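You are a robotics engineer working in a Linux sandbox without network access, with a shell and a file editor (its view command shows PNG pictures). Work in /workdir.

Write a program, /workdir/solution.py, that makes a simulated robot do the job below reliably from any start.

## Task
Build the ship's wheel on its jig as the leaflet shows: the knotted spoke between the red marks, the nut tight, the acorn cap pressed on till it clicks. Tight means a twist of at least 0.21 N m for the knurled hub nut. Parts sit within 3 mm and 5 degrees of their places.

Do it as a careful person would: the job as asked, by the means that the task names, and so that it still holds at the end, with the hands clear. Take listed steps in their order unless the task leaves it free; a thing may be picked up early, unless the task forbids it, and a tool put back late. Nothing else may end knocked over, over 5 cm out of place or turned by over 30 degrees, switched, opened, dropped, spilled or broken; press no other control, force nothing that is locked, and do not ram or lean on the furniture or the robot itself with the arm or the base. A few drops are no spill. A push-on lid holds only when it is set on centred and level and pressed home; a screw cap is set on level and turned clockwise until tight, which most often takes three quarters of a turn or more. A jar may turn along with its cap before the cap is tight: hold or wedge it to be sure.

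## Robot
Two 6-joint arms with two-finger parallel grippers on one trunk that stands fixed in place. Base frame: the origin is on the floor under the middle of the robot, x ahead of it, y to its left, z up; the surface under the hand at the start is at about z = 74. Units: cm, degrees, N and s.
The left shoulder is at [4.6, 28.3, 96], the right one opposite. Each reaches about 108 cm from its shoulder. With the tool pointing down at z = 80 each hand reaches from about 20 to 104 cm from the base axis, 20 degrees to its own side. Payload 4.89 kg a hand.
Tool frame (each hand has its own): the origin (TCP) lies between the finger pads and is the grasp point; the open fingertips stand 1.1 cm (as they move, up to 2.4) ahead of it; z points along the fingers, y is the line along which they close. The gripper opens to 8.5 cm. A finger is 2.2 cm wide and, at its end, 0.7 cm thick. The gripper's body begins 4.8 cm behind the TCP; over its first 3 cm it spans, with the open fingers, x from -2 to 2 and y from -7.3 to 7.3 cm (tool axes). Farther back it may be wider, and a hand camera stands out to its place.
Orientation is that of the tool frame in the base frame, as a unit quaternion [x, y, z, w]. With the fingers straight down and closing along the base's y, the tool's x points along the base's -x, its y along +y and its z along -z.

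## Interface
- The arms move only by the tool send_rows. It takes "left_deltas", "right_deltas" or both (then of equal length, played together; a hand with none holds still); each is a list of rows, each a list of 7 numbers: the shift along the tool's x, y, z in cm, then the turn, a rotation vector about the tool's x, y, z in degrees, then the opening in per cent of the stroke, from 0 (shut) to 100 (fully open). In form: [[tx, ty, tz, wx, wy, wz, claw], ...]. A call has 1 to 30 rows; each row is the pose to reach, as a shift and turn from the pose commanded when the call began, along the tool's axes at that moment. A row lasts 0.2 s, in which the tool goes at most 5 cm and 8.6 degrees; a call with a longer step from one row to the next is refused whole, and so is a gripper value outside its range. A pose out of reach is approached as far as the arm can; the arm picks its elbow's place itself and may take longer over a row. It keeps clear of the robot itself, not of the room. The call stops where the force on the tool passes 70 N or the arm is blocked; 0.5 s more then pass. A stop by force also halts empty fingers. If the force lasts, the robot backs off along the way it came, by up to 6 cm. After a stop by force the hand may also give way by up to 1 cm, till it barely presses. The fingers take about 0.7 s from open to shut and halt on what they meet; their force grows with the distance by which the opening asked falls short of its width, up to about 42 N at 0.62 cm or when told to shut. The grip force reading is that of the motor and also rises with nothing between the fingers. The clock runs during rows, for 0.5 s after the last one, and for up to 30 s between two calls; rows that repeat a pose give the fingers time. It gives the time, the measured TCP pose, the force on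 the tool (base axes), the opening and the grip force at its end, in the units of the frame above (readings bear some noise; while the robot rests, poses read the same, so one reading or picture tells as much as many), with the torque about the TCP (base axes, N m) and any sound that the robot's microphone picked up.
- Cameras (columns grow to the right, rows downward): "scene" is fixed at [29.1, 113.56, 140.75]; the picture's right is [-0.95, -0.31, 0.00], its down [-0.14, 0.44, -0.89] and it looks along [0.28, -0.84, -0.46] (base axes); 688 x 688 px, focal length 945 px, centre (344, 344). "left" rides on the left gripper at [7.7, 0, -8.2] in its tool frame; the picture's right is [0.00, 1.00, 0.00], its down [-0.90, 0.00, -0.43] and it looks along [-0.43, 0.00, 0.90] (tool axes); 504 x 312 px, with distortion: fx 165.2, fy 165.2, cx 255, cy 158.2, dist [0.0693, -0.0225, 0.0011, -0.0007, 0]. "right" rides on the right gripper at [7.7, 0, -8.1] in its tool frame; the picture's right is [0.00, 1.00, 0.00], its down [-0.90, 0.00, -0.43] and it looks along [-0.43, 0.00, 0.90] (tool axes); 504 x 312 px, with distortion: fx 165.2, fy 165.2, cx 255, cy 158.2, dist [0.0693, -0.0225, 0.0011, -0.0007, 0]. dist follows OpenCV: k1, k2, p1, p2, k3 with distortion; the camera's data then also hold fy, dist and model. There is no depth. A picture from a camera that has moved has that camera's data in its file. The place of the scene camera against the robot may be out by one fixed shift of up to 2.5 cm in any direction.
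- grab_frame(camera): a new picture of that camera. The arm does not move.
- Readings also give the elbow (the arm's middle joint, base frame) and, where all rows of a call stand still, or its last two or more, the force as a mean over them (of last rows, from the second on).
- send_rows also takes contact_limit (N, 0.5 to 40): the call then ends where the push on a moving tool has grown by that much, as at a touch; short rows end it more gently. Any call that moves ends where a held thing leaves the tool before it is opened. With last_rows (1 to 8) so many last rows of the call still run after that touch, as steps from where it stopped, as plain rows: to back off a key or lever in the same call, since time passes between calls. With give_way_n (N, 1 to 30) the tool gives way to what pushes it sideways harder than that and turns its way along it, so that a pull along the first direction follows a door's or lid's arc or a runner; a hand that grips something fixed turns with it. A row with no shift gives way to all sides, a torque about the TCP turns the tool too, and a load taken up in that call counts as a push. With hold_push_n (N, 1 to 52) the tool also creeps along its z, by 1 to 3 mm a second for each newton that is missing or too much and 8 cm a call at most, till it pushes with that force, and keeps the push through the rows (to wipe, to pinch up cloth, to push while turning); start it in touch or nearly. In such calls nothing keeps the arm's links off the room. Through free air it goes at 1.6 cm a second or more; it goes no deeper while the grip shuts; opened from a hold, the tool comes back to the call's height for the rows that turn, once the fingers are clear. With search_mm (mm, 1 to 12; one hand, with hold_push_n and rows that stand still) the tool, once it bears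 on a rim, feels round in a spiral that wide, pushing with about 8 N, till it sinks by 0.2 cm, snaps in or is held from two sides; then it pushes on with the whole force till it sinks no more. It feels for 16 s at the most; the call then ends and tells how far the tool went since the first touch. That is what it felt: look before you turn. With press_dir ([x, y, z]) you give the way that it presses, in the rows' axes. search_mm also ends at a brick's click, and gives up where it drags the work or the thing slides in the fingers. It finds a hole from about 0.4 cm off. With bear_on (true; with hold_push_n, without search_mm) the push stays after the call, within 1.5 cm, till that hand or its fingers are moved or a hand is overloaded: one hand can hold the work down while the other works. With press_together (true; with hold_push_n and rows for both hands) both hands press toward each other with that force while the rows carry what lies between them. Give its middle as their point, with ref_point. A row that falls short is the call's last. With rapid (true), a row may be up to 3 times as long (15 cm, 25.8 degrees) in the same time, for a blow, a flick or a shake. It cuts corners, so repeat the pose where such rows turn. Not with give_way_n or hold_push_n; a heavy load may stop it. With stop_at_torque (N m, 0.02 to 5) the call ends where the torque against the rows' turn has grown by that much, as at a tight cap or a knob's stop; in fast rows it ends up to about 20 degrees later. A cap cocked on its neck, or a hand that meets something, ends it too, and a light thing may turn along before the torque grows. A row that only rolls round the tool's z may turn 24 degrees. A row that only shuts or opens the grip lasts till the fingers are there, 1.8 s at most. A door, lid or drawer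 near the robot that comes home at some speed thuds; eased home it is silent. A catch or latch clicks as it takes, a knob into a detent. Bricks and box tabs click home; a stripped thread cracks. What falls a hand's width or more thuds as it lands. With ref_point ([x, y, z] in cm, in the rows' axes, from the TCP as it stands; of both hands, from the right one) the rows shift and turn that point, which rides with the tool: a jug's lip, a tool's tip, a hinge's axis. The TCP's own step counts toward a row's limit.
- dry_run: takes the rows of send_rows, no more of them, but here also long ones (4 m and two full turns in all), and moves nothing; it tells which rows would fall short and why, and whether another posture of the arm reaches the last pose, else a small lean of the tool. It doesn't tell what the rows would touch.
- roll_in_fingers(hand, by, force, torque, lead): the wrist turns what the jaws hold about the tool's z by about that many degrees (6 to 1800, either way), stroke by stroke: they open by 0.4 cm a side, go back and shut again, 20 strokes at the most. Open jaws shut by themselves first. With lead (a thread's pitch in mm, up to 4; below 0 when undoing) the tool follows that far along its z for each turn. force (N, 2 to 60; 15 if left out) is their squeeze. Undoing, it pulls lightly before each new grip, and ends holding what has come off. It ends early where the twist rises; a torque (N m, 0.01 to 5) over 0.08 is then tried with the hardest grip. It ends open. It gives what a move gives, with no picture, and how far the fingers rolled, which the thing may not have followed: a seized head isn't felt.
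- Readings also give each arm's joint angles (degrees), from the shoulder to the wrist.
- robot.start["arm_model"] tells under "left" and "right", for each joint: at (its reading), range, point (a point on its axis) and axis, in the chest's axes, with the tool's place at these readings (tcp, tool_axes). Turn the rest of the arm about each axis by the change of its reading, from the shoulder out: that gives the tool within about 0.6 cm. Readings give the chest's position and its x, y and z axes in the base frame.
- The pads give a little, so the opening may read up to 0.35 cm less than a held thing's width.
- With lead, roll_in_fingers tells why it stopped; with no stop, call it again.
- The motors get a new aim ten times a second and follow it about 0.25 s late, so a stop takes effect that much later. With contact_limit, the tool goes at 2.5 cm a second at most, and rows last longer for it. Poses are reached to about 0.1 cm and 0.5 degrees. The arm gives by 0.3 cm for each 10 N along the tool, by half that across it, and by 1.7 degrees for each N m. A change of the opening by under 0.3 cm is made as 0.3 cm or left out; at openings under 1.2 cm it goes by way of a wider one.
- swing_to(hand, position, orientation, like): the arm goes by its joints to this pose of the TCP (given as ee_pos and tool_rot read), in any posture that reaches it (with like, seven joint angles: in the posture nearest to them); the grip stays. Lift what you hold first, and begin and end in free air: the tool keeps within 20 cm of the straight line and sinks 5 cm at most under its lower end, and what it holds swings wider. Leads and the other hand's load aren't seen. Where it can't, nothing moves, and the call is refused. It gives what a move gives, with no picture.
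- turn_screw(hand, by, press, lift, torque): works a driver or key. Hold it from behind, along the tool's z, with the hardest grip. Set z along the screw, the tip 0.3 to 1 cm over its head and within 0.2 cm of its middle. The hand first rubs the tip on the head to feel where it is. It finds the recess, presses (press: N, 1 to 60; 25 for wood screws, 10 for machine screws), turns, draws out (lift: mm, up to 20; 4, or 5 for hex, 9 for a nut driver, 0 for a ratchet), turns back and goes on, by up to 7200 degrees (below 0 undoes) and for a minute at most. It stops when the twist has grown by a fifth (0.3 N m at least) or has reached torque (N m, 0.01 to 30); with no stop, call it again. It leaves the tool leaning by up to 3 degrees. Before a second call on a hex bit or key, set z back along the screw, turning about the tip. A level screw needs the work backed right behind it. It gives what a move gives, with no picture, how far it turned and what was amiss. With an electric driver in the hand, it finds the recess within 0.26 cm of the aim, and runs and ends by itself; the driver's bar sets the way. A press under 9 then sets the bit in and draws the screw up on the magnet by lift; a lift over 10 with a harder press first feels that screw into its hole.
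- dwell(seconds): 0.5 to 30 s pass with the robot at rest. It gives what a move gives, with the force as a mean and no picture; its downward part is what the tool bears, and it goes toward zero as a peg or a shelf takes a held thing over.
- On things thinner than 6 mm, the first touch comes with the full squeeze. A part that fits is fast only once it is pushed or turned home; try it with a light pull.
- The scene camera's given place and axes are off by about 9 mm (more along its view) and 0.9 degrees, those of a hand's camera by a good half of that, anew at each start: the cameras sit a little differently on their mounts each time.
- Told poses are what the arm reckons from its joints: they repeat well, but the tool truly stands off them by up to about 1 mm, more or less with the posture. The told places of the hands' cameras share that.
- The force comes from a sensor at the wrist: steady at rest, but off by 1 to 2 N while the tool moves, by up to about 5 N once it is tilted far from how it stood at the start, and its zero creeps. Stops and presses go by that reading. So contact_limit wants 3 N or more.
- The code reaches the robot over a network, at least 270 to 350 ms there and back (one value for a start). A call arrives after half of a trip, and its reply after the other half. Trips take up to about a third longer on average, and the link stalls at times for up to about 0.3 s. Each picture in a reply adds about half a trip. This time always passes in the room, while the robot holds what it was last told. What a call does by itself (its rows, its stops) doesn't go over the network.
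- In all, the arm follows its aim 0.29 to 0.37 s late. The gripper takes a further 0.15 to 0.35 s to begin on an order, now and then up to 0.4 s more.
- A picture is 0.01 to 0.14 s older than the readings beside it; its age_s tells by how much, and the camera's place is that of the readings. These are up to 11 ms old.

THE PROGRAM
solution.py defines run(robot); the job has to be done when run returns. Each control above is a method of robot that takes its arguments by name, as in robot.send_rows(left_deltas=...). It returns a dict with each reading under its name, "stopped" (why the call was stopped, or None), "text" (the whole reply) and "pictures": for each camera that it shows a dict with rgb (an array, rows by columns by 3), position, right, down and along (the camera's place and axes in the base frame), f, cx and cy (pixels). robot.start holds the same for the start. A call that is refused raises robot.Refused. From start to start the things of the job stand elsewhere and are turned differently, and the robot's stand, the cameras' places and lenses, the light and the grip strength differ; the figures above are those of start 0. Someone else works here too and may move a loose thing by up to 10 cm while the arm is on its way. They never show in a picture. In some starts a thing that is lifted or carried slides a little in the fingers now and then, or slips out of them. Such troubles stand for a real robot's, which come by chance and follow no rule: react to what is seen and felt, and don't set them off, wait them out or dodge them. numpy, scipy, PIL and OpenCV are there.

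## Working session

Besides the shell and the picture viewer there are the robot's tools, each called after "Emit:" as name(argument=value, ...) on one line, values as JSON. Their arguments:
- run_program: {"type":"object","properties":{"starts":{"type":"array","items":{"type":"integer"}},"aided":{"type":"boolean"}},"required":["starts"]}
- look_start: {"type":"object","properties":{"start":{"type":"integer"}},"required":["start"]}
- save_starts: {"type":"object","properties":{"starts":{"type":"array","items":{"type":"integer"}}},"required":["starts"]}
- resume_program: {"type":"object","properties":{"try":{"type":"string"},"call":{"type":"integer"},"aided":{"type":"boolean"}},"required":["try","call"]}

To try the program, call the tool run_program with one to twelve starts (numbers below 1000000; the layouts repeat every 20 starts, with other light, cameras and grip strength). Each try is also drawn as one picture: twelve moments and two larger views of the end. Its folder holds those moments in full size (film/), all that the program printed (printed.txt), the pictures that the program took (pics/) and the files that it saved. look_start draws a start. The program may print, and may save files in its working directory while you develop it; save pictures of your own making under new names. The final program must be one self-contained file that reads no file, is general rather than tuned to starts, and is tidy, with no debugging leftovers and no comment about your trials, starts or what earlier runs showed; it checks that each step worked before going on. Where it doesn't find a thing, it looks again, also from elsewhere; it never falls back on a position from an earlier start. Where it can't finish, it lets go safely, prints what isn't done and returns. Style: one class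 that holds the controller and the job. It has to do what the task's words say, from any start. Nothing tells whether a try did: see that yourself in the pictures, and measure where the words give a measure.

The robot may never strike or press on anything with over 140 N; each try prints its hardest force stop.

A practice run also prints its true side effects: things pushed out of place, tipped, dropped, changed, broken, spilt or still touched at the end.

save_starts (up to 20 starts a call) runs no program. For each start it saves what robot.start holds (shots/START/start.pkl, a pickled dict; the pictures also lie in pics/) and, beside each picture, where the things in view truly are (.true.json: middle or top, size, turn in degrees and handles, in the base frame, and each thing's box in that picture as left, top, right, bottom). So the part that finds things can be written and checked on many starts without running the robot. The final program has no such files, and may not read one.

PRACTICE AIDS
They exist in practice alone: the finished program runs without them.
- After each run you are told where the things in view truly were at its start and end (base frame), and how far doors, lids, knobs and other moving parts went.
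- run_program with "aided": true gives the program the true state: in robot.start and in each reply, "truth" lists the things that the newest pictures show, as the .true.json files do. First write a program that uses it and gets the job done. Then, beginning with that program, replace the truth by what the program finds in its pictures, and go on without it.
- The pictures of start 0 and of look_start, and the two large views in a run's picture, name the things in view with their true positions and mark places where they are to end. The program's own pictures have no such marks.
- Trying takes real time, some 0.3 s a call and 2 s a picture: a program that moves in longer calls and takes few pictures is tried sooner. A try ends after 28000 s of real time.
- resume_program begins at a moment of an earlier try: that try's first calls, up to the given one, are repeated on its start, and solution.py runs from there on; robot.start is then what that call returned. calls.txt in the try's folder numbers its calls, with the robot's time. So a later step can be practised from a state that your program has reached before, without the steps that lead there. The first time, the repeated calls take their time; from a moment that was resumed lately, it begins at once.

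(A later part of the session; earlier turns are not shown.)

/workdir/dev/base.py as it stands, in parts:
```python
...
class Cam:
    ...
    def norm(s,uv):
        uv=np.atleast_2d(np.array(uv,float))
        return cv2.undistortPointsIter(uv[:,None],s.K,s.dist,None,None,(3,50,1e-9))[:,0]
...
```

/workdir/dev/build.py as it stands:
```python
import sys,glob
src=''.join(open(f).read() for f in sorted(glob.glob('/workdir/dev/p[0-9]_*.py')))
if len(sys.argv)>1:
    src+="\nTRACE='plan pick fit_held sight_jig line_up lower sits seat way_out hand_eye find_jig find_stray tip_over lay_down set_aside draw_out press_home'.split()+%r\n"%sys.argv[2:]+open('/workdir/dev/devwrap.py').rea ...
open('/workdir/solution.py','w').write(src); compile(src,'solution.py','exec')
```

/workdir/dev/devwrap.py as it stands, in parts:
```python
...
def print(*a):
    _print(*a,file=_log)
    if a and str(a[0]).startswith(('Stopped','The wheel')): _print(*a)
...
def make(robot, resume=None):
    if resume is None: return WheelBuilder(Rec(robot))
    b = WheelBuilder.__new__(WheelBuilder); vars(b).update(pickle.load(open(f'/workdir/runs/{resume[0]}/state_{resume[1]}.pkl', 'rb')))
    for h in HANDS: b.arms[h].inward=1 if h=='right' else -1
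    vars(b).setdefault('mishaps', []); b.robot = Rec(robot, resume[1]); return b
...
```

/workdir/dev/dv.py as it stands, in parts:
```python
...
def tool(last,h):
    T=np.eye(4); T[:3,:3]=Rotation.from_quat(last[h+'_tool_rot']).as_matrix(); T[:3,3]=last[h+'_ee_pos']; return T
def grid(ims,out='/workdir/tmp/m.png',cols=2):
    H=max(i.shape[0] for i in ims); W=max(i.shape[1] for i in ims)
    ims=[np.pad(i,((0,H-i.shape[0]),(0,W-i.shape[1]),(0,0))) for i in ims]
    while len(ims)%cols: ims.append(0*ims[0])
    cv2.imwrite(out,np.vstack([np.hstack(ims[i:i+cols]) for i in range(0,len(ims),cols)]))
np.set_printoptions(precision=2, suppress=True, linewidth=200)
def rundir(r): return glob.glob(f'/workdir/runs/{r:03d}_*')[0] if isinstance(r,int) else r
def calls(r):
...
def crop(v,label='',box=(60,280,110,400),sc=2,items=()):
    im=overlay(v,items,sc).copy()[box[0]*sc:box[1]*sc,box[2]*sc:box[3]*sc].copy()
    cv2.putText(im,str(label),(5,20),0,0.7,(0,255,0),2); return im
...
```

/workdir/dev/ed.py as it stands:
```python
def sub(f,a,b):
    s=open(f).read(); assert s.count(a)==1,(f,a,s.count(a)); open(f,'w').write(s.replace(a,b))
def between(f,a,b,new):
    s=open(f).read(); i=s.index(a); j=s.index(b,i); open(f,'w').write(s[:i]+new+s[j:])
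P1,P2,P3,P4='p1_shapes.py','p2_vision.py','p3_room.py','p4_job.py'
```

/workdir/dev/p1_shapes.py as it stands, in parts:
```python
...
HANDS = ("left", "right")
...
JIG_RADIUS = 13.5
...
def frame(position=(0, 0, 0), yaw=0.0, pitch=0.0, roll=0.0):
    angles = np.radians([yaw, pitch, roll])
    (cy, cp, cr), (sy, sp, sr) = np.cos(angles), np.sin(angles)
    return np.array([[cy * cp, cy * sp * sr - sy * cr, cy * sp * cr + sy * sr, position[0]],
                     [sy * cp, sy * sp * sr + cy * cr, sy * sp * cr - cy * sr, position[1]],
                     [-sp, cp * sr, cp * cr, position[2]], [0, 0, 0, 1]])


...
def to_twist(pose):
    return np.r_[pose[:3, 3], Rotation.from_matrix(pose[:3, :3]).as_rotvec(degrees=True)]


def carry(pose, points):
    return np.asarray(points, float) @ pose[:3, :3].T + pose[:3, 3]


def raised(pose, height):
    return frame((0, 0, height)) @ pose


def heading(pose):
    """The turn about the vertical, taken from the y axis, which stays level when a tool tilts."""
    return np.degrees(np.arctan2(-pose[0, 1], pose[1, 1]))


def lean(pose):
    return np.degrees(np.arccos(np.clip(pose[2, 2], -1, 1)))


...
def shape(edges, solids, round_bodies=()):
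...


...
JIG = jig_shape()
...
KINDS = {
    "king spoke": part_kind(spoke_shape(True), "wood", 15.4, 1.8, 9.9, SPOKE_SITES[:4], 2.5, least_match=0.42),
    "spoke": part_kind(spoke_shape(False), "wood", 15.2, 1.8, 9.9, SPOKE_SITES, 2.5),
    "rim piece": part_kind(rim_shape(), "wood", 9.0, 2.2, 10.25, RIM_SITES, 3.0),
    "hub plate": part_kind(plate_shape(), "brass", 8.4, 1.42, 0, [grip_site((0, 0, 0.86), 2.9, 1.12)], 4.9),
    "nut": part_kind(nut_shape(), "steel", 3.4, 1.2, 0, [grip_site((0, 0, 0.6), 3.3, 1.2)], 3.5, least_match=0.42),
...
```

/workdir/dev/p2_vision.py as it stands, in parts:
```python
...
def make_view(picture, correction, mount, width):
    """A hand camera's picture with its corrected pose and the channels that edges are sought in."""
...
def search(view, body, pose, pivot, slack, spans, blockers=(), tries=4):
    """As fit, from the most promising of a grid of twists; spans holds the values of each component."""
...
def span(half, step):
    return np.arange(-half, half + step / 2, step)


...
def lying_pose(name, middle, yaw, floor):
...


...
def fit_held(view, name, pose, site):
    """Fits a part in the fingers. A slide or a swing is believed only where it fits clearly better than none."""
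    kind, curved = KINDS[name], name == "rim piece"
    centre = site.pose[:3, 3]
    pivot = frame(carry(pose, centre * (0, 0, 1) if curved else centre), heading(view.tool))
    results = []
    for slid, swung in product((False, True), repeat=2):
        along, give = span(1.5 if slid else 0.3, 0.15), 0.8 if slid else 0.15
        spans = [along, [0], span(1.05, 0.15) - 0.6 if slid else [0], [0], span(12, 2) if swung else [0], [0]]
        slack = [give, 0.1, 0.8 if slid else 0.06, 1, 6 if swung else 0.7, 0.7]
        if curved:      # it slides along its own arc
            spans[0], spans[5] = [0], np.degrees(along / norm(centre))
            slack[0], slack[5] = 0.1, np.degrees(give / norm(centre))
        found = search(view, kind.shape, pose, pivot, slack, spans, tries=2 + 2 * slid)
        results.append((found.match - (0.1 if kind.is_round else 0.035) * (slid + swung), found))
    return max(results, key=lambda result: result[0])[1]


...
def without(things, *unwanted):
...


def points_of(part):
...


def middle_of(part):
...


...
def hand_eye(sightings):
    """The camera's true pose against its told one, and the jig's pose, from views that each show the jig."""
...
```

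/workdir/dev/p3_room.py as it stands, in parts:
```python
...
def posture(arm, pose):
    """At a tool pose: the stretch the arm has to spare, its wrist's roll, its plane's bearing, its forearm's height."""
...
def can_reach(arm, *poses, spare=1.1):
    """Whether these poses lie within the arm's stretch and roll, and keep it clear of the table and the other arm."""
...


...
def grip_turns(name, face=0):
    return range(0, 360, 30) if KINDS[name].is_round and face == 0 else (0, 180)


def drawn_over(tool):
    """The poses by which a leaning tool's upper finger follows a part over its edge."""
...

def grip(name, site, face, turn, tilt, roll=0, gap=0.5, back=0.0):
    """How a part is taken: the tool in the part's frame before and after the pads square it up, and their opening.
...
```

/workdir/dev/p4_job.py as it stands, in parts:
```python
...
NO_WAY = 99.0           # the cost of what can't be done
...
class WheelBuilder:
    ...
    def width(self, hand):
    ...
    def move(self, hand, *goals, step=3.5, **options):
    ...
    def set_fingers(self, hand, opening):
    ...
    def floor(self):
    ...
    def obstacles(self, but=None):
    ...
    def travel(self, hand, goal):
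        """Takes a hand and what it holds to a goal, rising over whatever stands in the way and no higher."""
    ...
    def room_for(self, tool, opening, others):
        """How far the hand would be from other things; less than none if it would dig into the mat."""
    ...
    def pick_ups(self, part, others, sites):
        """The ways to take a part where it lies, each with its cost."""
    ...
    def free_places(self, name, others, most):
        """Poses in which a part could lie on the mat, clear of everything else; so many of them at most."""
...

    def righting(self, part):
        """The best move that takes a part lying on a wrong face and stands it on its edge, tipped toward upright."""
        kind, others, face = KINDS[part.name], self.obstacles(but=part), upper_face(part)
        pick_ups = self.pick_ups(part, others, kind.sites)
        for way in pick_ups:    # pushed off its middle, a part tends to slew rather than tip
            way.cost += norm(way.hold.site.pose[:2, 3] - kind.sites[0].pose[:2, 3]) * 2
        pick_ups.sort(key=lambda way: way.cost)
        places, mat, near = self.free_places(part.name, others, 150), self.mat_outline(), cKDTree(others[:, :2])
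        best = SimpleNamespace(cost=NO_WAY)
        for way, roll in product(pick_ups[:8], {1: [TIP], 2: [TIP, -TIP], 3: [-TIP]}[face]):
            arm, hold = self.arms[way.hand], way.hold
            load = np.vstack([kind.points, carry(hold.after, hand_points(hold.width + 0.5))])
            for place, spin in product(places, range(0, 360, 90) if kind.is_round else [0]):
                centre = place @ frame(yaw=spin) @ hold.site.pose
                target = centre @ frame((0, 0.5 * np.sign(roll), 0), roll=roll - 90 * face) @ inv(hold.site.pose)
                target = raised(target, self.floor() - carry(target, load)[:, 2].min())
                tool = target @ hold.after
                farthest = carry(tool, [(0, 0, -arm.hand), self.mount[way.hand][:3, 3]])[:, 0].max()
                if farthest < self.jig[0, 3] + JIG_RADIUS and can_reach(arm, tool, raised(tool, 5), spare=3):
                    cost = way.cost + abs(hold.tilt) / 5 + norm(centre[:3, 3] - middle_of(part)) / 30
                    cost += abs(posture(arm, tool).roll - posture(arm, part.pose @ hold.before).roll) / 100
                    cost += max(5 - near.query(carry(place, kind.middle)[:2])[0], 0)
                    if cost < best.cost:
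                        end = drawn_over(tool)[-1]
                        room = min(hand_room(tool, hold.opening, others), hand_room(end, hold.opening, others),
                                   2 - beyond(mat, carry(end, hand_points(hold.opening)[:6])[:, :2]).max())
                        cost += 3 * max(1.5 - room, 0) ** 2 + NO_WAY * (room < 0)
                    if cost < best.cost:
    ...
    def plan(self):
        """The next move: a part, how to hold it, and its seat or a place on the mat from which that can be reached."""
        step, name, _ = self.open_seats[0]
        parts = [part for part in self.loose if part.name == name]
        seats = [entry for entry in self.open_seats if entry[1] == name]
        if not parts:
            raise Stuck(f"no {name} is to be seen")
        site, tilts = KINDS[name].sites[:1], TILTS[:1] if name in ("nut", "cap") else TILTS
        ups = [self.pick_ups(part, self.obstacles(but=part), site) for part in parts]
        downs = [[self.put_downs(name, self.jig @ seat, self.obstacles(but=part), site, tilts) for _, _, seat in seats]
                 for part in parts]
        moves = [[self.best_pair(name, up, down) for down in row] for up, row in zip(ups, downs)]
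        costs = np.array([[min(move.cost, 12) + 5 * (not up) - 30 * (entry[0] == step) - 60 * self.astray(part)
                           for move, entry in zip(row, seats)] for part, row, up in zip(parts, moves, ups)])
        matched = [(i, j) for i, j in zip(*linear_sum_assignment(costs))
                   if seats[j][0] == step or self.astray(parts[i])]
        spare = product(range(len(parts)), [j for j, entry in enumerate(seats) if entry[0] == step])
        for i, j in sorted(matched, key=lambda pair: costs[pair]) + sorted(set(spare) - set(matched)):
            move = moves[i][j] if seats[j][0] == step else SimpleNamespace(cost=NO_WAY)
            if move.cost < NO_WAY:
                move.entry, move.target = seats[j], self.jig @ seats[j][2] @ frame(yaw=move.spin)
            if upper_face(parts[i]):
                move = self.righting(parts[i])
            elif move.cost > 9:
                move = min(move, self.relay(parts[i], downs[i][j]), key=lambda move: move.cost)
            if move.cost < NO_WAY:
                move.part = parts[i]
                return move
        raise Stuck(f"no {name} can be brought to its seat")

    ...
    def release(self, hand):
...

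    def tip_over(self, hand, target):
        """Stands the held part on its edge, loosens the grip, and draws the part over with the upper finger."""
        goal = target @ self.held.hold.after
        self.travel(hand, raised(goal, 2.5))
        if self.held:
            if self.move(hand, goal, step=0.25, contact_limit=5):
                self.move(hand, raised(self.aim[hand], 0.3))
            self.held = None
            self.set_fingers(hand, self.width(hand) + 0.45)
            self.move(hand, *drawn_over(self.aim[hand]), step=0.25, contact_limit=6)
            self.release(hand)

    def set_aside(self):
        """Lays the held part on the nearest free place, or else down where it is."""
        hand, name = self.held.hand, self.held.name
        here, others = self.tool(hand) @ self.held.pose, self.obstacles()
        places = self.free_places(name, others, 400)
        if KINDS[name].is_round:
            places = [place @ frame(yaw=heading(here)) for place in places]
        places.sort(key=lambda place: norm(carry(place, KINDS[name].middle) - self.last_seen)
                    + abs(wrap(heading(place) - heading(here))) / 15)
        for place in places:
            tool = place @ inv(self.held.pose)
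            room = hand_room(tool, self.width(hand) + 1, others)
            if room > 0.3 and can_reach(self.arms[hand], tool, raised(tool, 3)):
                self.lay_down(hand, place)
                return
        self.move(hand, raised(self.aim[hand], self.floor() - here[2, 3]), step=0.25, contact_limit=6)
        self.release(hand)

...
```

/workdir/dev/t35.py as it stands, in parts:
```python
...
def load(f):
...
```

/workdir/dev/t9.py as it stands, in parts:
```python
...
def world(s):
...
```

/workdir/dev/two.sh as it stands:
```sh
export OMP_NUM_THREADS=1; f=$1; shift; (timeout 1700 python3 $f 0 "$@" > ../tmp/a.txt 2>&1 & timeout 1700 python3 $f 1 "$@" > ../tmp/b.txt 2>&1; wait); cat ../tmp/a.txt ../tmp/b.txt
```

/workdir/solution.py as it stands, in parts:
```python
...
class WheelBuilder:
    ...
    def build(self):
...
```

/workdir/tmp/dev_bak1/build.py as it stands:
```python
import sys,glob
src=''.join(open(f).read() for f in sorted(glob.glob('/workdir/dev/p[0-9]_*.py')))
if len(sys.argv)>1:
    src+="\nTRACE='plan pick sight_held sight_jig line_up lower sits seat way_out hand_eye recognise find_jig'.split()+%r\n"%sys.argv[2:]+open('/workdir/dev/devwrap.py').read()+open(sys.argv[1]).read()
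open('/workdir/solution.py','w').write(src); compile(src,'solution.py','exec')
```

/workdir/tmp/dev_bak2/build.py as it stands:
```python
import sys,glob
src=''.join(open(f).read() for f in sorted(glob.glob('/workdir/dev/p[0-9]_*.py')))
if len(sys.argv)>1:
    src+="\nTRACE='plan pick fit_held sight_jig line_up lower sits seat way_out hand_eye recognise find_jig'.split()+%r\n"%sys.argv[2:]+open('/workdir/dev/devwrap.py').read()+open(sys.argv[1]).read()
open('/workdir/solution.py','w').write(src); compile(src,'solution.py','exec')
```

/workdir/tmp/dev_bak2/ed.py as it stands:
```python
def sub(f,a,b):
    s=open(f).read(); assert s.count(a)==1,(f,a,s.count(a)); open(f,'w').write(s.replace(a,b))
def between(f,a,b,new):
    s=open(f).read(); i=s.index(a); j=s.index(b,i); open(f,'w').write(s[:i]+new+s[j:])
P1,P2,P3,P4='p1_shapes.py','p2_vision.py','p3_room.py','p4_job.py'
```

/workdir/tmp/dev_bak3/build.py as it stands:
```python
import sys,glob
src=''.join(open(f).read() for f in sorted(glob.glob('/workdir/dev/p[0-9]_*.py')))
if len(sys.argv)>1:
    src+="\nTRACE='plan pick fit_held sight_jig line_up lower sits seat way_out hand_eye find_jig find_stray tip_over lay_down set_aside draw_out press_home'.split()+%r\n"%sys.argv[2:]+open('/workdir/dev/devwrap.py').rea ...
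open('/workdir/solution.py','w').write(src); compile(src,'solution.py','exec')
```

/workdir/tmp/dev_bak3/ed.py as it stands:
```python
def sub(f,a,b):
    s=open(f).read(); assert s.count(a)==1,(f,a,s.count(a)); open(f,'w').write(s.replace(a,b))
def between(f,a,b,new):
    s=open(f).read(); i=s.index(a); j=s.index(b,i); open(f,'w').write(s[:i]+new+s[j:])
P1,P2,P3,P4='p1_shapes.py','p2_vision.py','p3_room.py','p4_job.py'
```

View /workdir/tmp/m.png

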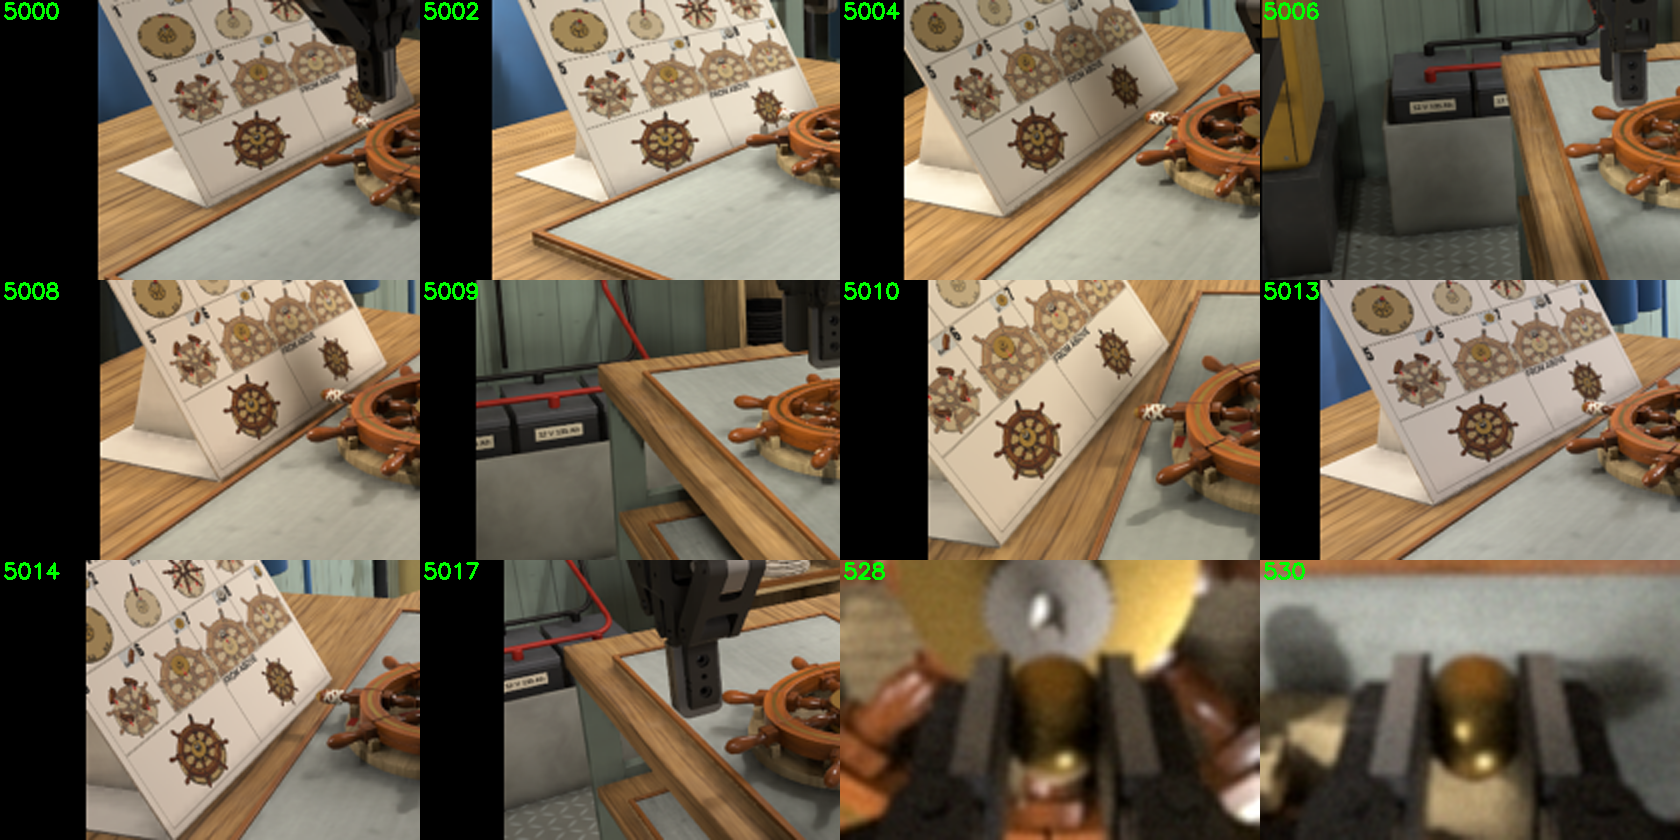

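```bash
cd /workdir/dev && cat > ends.py <<'E'
import glob,cv2,numpy as np,os,sys
from dv import grid
ims=[]
for d in sorted(glob.glob('/workdir/runs/'+sys.argv[1])):
    im=cv2.imread(sorted(glob.glob(d+'/film/*.png'))[-1]); H,W=im.shape[:2]
    f=cv2.imread(d+'/film.png')[600:,120:520].astype(int); m=(f[...,0]>200)&(f[...,2]>200)&(f[...,1]<80); ys,xs=np.nonzero(m)
    s=H/400; cy,cx=int((ys.min()+ys.max())/2*s),int((xs.min()+xs.max())/2*s+(W-H)/2)
    c=cv2.resize(im[max(cy-60,0):cy+50,max(cx-90,0):cx+90],None,fx=2.2,fy=2.2,interpolation=cv2.INTER_CUBIC); cv2.putText(c,d[-4:],(3,18),0,.7,(0,255,0),2); ims.append(c)
grid(ims,cols=4)
E
python3 ends.py '031_*'; cat > t41.py <<'E'
from dv import *
import json
d='/workdir/runs/031_start5014/pics/'
F=sorted(glob.glob(d+'*.png'),key=lambda f:int(os.path.basename(f).split('_')[0]))
def pic(f):
    p=json.load(open(f[:-3]+'json')); p['rgb']=cv2.imread(f)[:,:,::-1]; return p
print([os.path.basename(f)[:-4] for f in F[:22]])
mount={h:inv(frame((0,0,0)))@np.eye(4) for h in HANDS}
M=np.eye(4); M[:3,:3]=np.column_stack([(0,1,0),(-.9026,0,-.4305),(-.4305,0,.9026)]); M[:3,3]=(7.7,0,-8.15)
J=frame((85.5,-10,76.6)); S=[]
for f in [f for f in F[3:20] if 'right' in f]:
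    v=make_view(pic(f),np.eye(4),M,8.5); fo=search(v,JIG,J,J,(1,1,1,1,1,1),(span(1.5,.3),span(1.5,.3),span(1.2,.6),[0],[0],[0]))
    if fo.match>.5: S.append((v,fo.pose))
C,J,e=hand_eye(S); print(len(S),e,J[:3,3])
ims=[]
for n in ('528','530'):
    v=make_view(pic(d+n+'_right.png'),C,M,1.75); h=grip('cap',KINDS['cap'].sites[0],0,0,0); P=v.tool@inv(h.after)
    fo=fit_held(v,'cap',P,h.site); print(n,fo.match,fo.count,to_twist(inv(P)@fo.pose))
    pv=frame(carry(P,h.site.pose[:3,3]),heading(v.tool)); f0=search(v,KINDS['cap'].shape,P,pv,[.15,.1,.06,1,.7,.7],[span(.3,.15),[0],[0],[0],[0],[0]],tries=2); print('  plain',f0.match,to_twist(inv(P)@f0.pose))
    ims.append(crop(v,n,(140,230,190,320),5,[(KINDS['cap'].shape,fo.pose,(0,255,0)),(KINDS['cap'].shape,P,(255,0,0))]))
grid(ims,'/workdir/tmp/m2.png')
E
python3 t41.py
```

```text
['000_scene', '000_left', '000_right', '004_right', '007_right', '009_right', '012_right', '015_right', '017_right', '020_right', '028_left', '031_left', '033_left', '036_left', '038_left', '041_left', '044_left', '047_left', '053_right', '056_right', '059_right', '068_right']
9 0.13598959256567866 [ 85.59 -10.13  76.61]
528 0.7648594133916891 23 [ 0.2  -0.04  0.01 -0.1  -6.1  -0.03]
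  plain 0.5831746125188559 [ 0.14 -0.02 -0.   -0.16 -0.12 -0.  ]
530 0.8227025762027514 22 [ 0.16 -0.03  0.01 -0.03 -0.04 -0.  ]
  plain 0.8227025762027514 [ 0.16 -0.03  0.01 -0.03 -0.04 -0.  ]
```

View /workdir/tmp/m.png

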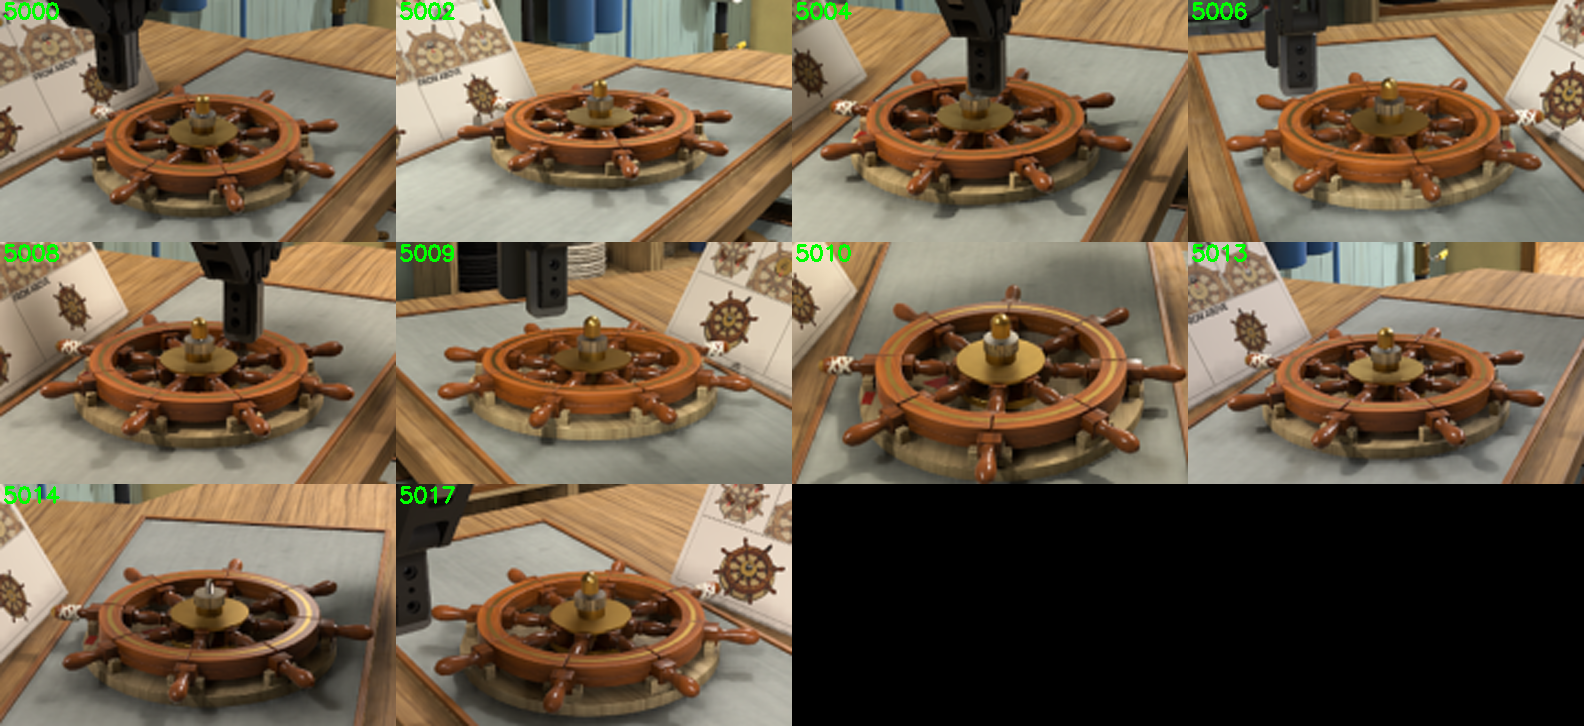

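View /workdir/tmp/m2.png

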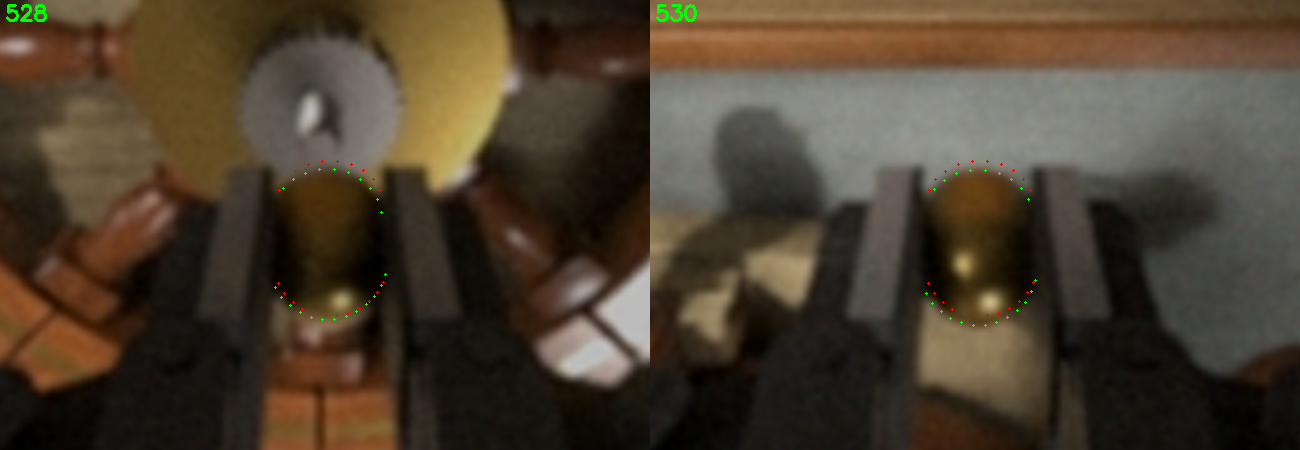

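```bash
cd /workdir/runs; stat -c '%z | %w | %n' 028* 029* 030* 031_* 031_start5000/film.png 031_start5014/film.png ../tmp/solution_031.py ../solution.py 021_start4001 021_start4019 020* | cut -c1-120; uptime
```

```text
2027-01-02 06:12:23.295040487 +0000 | 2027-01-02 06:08:43.619031221 +0000 | 028_start4003
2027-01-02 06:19:44.043059077 +0000 | 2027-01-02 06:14:13.555045137 +0000 | 029_start4003
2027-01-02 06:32:17.935090875 +0000 | 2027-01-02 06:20:01.651059820 +0000 | 030_start4019
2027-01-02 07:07:49.593506911 +0000 | 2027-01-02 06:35:33.991815699 +0000 | 031_start5000
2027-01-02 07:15:53.117527305 +0000 | 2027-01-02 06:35:55.139100036 +0000 | 031_start5002
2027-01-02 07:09:17.489510618 +0000 | 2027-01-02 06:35:55.435100049 +0000 | 031_start5004
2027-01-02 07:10:15.445513063 +0000 | 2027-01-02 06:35:33.143099108 +0000 | 031_start5006
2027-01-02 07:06:32.433503657 +0000 | 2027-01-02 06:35:12.683098245 +0000 | 031_start5008
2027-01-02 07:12:02.545517580 +0000 | 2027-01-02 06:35:12.531098239 +0000 | 031_start5009
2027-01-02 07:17:48.421532169 +0000 | 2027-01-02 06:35:12.427098235 +0000 | 031_start5010
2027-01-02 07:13:25.525521080 +0000 | 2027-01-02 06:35:33.899099140 +0000 | 031_start5013
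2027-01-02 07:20:55.185540046 +0000 | 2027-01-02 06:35:12.623098243 +0000 | 031_start5014
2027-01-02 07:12:51.837519659 +0000 | 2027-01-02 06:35:33.759099134 +0000 | 031_start5017
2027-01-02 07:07:49.497506907 +0000 | 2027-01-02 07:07:49.497506907 +0000 | 031_start5000/film.png
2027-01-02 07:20:55.141540044 +0000 | 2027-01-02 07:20:55.141540044 +0000 | 031_start5014/film.png
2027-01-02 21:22:25.855669658 +0000 | 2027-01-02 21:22:25.847669658 +0000 | ../tmp/solution_031.py
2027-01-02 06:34:39.124170995 +0000 | 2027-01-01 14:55:39.394684229 +0000 | ../solution.py
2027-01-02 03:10:27.050580058 +0000 | 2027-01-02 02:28:14.846473254 +0000 | 021_start4001
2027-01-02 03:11:07.530581765 +0000 | 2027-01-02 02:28:24.570473664 +0000 | 021_start4019
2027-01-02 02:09:00.046424546 +0000 | 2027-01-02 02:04:33.826413318 +0000 | 020_start2017
 21:24:38 up 1 day,  7:28,  0 users,  load average: 0.04, 0.03, 0.00
```

```bash
cd /workdir/dev && cat > /tmp/e.py <<'E'
from ed import *
sub(P2,'''    for slid, swung in product((False, True), repeat=2):
''','''    for slid, swung in product((False, True), (False,) if name == "cap" else (False, True)):
''')
sub(P3,'''    return range(0, 360, 30) if KINDS[name].is_round and face == 0 else (0, 180)
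''','''    if KINDS[name].is_round and face == 0:
        return range(0, 360, 30)
    return (90, 270) if name == "cap" else (0, 180)
''')
sub(P4,'''                farthest = carry(tool, [(0, 0, -arm.hand), self.mount[way.hand][:3, 3]])[:, 0].max()
                if farthest < self.jig[0, 3] + JIG_RADIUS and can_reach(arm, tool, raised(tool, 5), spare=3):
''','''                if self.can_lean(way.hand, tool):
''')
sub(P4,'''    def righting(self, part):
''','''    def can_lean(self, hand, tool):
        """Whether a leaning hand reaches a pose with ease, and keeps off the leaflet that stands behind the jig."""
        arm = self.arms[hand]
        farthest = carry(tool, [(0, 0, -arm.hand), self.mount[hand][:3, 3]])[:, 0].max()
        return farthest < self.jig[0, 3] + JIG_RADIUS and can_reach(arm, tool, raised(tool, 5), spare=3)

    def upending(self, cap):
        """The best move that takes a toppled cap by its sides, the hand leaning toward its dome, and swings it upright.

        Where there is no room for that, the cap is first laid in the open with its dome toward the robot.
        """
        kind, others = KINDS[cap.name], self.obstacles(but=cap)
        near = cKDTree(others[:, :2])
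        places = self.free_places(cap.name, others, 200)
        places.sort(key=lambda place: norm(place[:3, 3] - middle_of(cap)) / 10 - min(near.query(place[:2, 3])[0], 10))
        stands = [(2 + angle / 10, spin, angle) for spin, angle in product(range(0, 360, 30), (0, 10, 20))]
        best = SimpleNamespace(cost=NO_WAY)
        for way in self.pick_ups(cap, others, kind.sites):
            if abs(way.hold.tilt) > 15 and not self.can_lean(way.hand, cap.pose @ way.hold.before):
                continue
            for (rank, place), (cost, spin, angle) in product(enumerate(places[:30]), stands + [(40, 270, 90)]):
                target = place @ frame(yaw=spin, roll=angle)
                target = raised(target, self.floor() - carry(target, kind.points)[:, 2].min())
                tool = target @ way.hold.after
                cost += way.cost + rank / 10 + (180 - lean(tool)) / 4 + abs(posture(self.arms[way.hand], tool).roll) / 100
                if cost < best.cost and lean(tool) > 125 and self.can_lean(way.hand, tool):
                    if self.room_for(tool, way.hold.opening, others) > 0.8:
                        best = SimpleNamespace(cost=cost, hand=way.hand, hold=way.hold, target=target, entry=None)
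        return best

    def righting(self, part):
''')
sub(P4,'''                move = self.righting(parts[i])
''','''                move = self.upending(parts[i]) if name == "cap" else self.righting(parts[i])
''')
between(P4,'    def tip_over(self','    def set_aside(self','''    def tip_over(self, hand, target):
        """Stands the held part on its edge. A cap rights itself from there; others are drawn over by the upper finger."""
        name, goal = self.held.name, target @ self.held.hold.after
        self.travel(hand, raised(goal, 2.5))
        if self.held:
            if self.move(hand, goal, step=0.25, contact_limit=5):
                self.move(hand, raised(self.aim[hand], 0.3))
            if name != "cap":
                self.held = None
                self.set_fingers(hand, self.width(hand) + 0.45)
                self.move(hand, *drawn_over(self.aim[hand]), step=0.25, contact_limit=6)
            self.release(hand)

''')
E
PYTHONPATH=. python3 /tmp/e.py; cat > t42.py <<'E'
from t9 import *
rng=np.random.default_rng(int(sys.argv[1]))
for k in range(int(sys.argv[2])):
    s=int(rng.choice([0,1,3,5,7,9,10,13,14,16,17,18])); b=world(s)
    while b.open_seats[0][1]!='cap':
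        e=b.open_seats.pop(0); p=next(q for q in b.loose if q.name==e[1]); b.loose=without(b.loose,p); p.pose=b.jig@e[2]; b.built.append(p)
    cap=b.loose[0]; T=cKDTree(b.obstacles(but=cap))
    while True:
        r=np.array([rng.uniform(-15,15),rng.uniform(-28,28),0]); m=b.jig[:3,3]+r; m[2]=76.08 if norm(r)>14.5 else 77.48
        if T.query(m)[0]>(1.3 if norm(r)>14.5 else .8) and not 12.6<norm(r)<14.5 and cKDTree(np.vstack([points_of(p) for p in b.built])[:,:2]).query(m[:2])[0]>1.0 and norm(r)>5: break
    yaw=rng.uniform(0,360); cap.pose=frame(m,yaw,roll=90)@frame(-KINDS['cap'].middle); out=[]; t0=time.time()
    try:
        for _ in range(5):
            mv=b.plan(); h=mv.hold; tl=mv.target@h.after
            out.append(f"{'SEAT' if mv.entry else 'up' if h.face else 'relay'} {mv.hand[0]} c{mv.cost:.0f} t{h.tilt} r{h.roll:.0f} b{h.back}"+(f" ->lean{lean(mv.target):.0f} tool{180-lean(tl):.0f} at{(mv.target[:2,3]-b.jig[:2,3]).round()}" if not mv.entry else ''))
            if mv.entry: break
            cap.pose=mv.target if lean(mv.target)>45 else lying_pose('cap',mv.target[:3,3],0,75.2)
    except Stuck: out.append('STUCK')
    print(s,r[:2].round(),f'{yaw:.0f}',' | '.join(out),f'{time.time()-t0:.0f}s',flush=True)
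E
bash two.sh t42.py 12
```

```text
17 [ -7. -26.] 6 up r c18 t-38 r0 b0 ->lean20 tool32 at[ -9. -27.] | SEAT r c2 t0 r0 b0 3s
13 [ 9. 23.] 218 up l c18 t-38 r0 b0 ->lean20 tool32 at[ 9. 24.] | SEAT l c2 t0 r0 b0 3s
18 [ 1. 24.] 294 up l c18 t38 r0 b0 ->lean20 tool32 at[-4. 27.] | SEAT l c2 t0 r0 b0 3s
14 [-15.  20.] 12 up l c18 t-38 r0 b0 ->lean20 tool32 at[-12.  22.] | SEAT r c2 t0 r0 b0 4s
16 [-10.  20.] 195 up l c17 t38 r0 b0 ->lean20 tool32 at[-10.  22.] | SEAT l c1 t0 r0 b0 3s
14 [-14. -21.] 241 up r c17 t38 r0 b0 ->lean20 tool32 at[-12. -24.] | SEAT r c1 t0 r0 b0 3s
10 [ 3. -7.] 359 STUCK 1s
13 [14. 10.] 234 up l c27 t15 r0 b0.2 ->lean20 tool55 at[14. 22.] | relay l c7 t8 r0 b0 ->lean0 tool8 at[10. 24.] | SEAT l c2 t0 r0 b0 49s
17 [ -3. -20.] 260 up r c17 t38 r0 b0 ->lean20 tool32 at[ -9. -22.] | SEAT r c2 t0 r0 b0 3s
14 [-0. 22.] 336 up l c22 t22 r0 b0.2 ->lean20 tool48 at[-4. 27.] | relay l c6 t0 r0 b0 ->lean0 tool0 at[-10.  26.] | SEAT r c2 t0 r0 b0 43s
10 [-3. 22.] 82 up l c22 t-30 r-5 b0.2 ->lean20 tool40 at[-4. 27.] | SEAT l c2 t0 r0 b0 3s
7 [  4. -23.] 300 up r c18 t-38 r0 b0 ->lean20 tool32 at[  4. -27.] | SEAT r c2 t0 r0 b0 3s
9 [ 14. -20.] 342 up r c18 t-38 r0 b0 ->lean20 tool32 at[ 12. -24.] | relay r c6 t0 r0 b0 ->lean0 tool0 at[ -9. -16.] | SEAT l c2 t0 r0 b0 34s
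10 [  1. -26.] 271 up r c18 t38 r0 b0 ->lean20 tool32 at[  4. -27.] | SEAT r c2 t0 r0 b0 2s
17 [-5. 16.] 109 up l c25 t15 r0 b0.7 ->lean20 tool55 at[-10.  22.] | SEAT r c4 t0 r5 b0 3s
10 [ -1. -20.] 145 up r c22 t15 r0 b0 ->lean20 tool55 at[ -4. -27.] | SEAT r c2 t0 r0 b0 4s
17 [-7. 14.] 101 up l c50 t0 r0 b0.45 ->lean90 tool0 at[-10.  22.] | up l c17 t38 r0 b0 ->lean20 tool32 at[-12.  22.] | SEAT r c2 t0 r0 b0 6s
3 [-0. 27.] 346 up l c17 t-38 r0 b0 ->lean20 tool32 at[-3. 27.] | SEAT l c1 t0 r0 b0 3s
1 [-10.  26.] 186 up l c17 t38 r0 b0 ->lean20 tool32 at[-10.  26.] | SEAT l c1 t0 r0 b0 3s
14 [ 13. -26.] 190 up r c24 t15 r5 b0 ->lean20 tool55 at[ 12. -26.] | SEAT r c4 t0 r5 b0 2s
17 [-13.   8.] 307 up l c25 t38 r0 b0.7 ->lean20 tool32 at[-12.  22.] | SEAT r c2 t0 r0 b0 3s
9 [-11.  18.] 246 up l c17 t38 r0 b0 ->lean20 tool32 at[-10.  22.] | SEAT l c1 t0 r0 b0 3s
16 [-9. 17.] 69 up l c18 t-30 r0 b0 ->lean20 tool40 at[-10.  22.] | SEAT l c1 t0 r0 b0 3s
16 [-13.  20.] 310 up l c17 t38 r0 b0 ->lean20 tool32 at[-10.  22.] | SEAT l c1 t0 r0 b0 3s
```

```bash
cd /workdir/dev && cat > eslip2.py <<'E'
CAP=5400
def run(robot):
    b=make(robot)
    rng=np.random.default_rng(int(robot.start['pictures']['left']['rgb'].astype(int).sum())%100003)
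    when=[int(rng.integers(0,16)),int(rng.integers(16,18)),18,18,18]
    print('FORCED',when)
    travel,send=WheelBuilder.travel,WheelBuilder.send; S=SimpleNamespace(on=False)
    def my_travel(self,hand,goal):
        n=19-len(b.open_seats); S.on=bool(b.held) and n in when and not b.held.hold.face
        if S.on: when.remove(n)
        return travel(self,hand,goal)
    def my_send(self,hand,poses,**k):
        if not (S.on and b.held and hand==b.held.hand): return send(self,hand,poses,**k)
        S.on=False; name=b.held.name; m=int(rng.integers(1,len(poses)+1))
        if name=='cap':
            out=[i+1 for i,p in enumerate(poses) if norm(p[:2,3]-b.jig[:2,3])>15]; m=int(rng.choice(out[len(out)//2:])) if out else 1
        send(self,hand,poses[:m])
        if b.held and name=='cap':
            a=b.aim[hand]; p=raised(a,max(b.floor()+7-a[2,3],0))@frame(pitch=-25)
            if can_reach(b.arms[hand],p): b.move(hand,p)
        if b.held:
            print('FORCED DROP',name,b.last_seen); b.opening[hand]=b.width(hand)+1.3; b.held=None; send(self,hand,[b.aim[hand]])
        return 'dropped'
    WheelBuilder.travel=my_travel; WheelBuilder.send=my_send
    b.build()
E
python3 build.py; awk 'length>120' ../solution.py; python3 build.py eslip2.py
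```

```text
                cost += way.cost + rank / 10 + (180 - lean(tool)) / 4 + abs(posture(self.arms[way.hand], tool).roll) / 100
        """Stands the held part on its edge. A cap rights itself from there; others are drawn over by the upper finger."""
```

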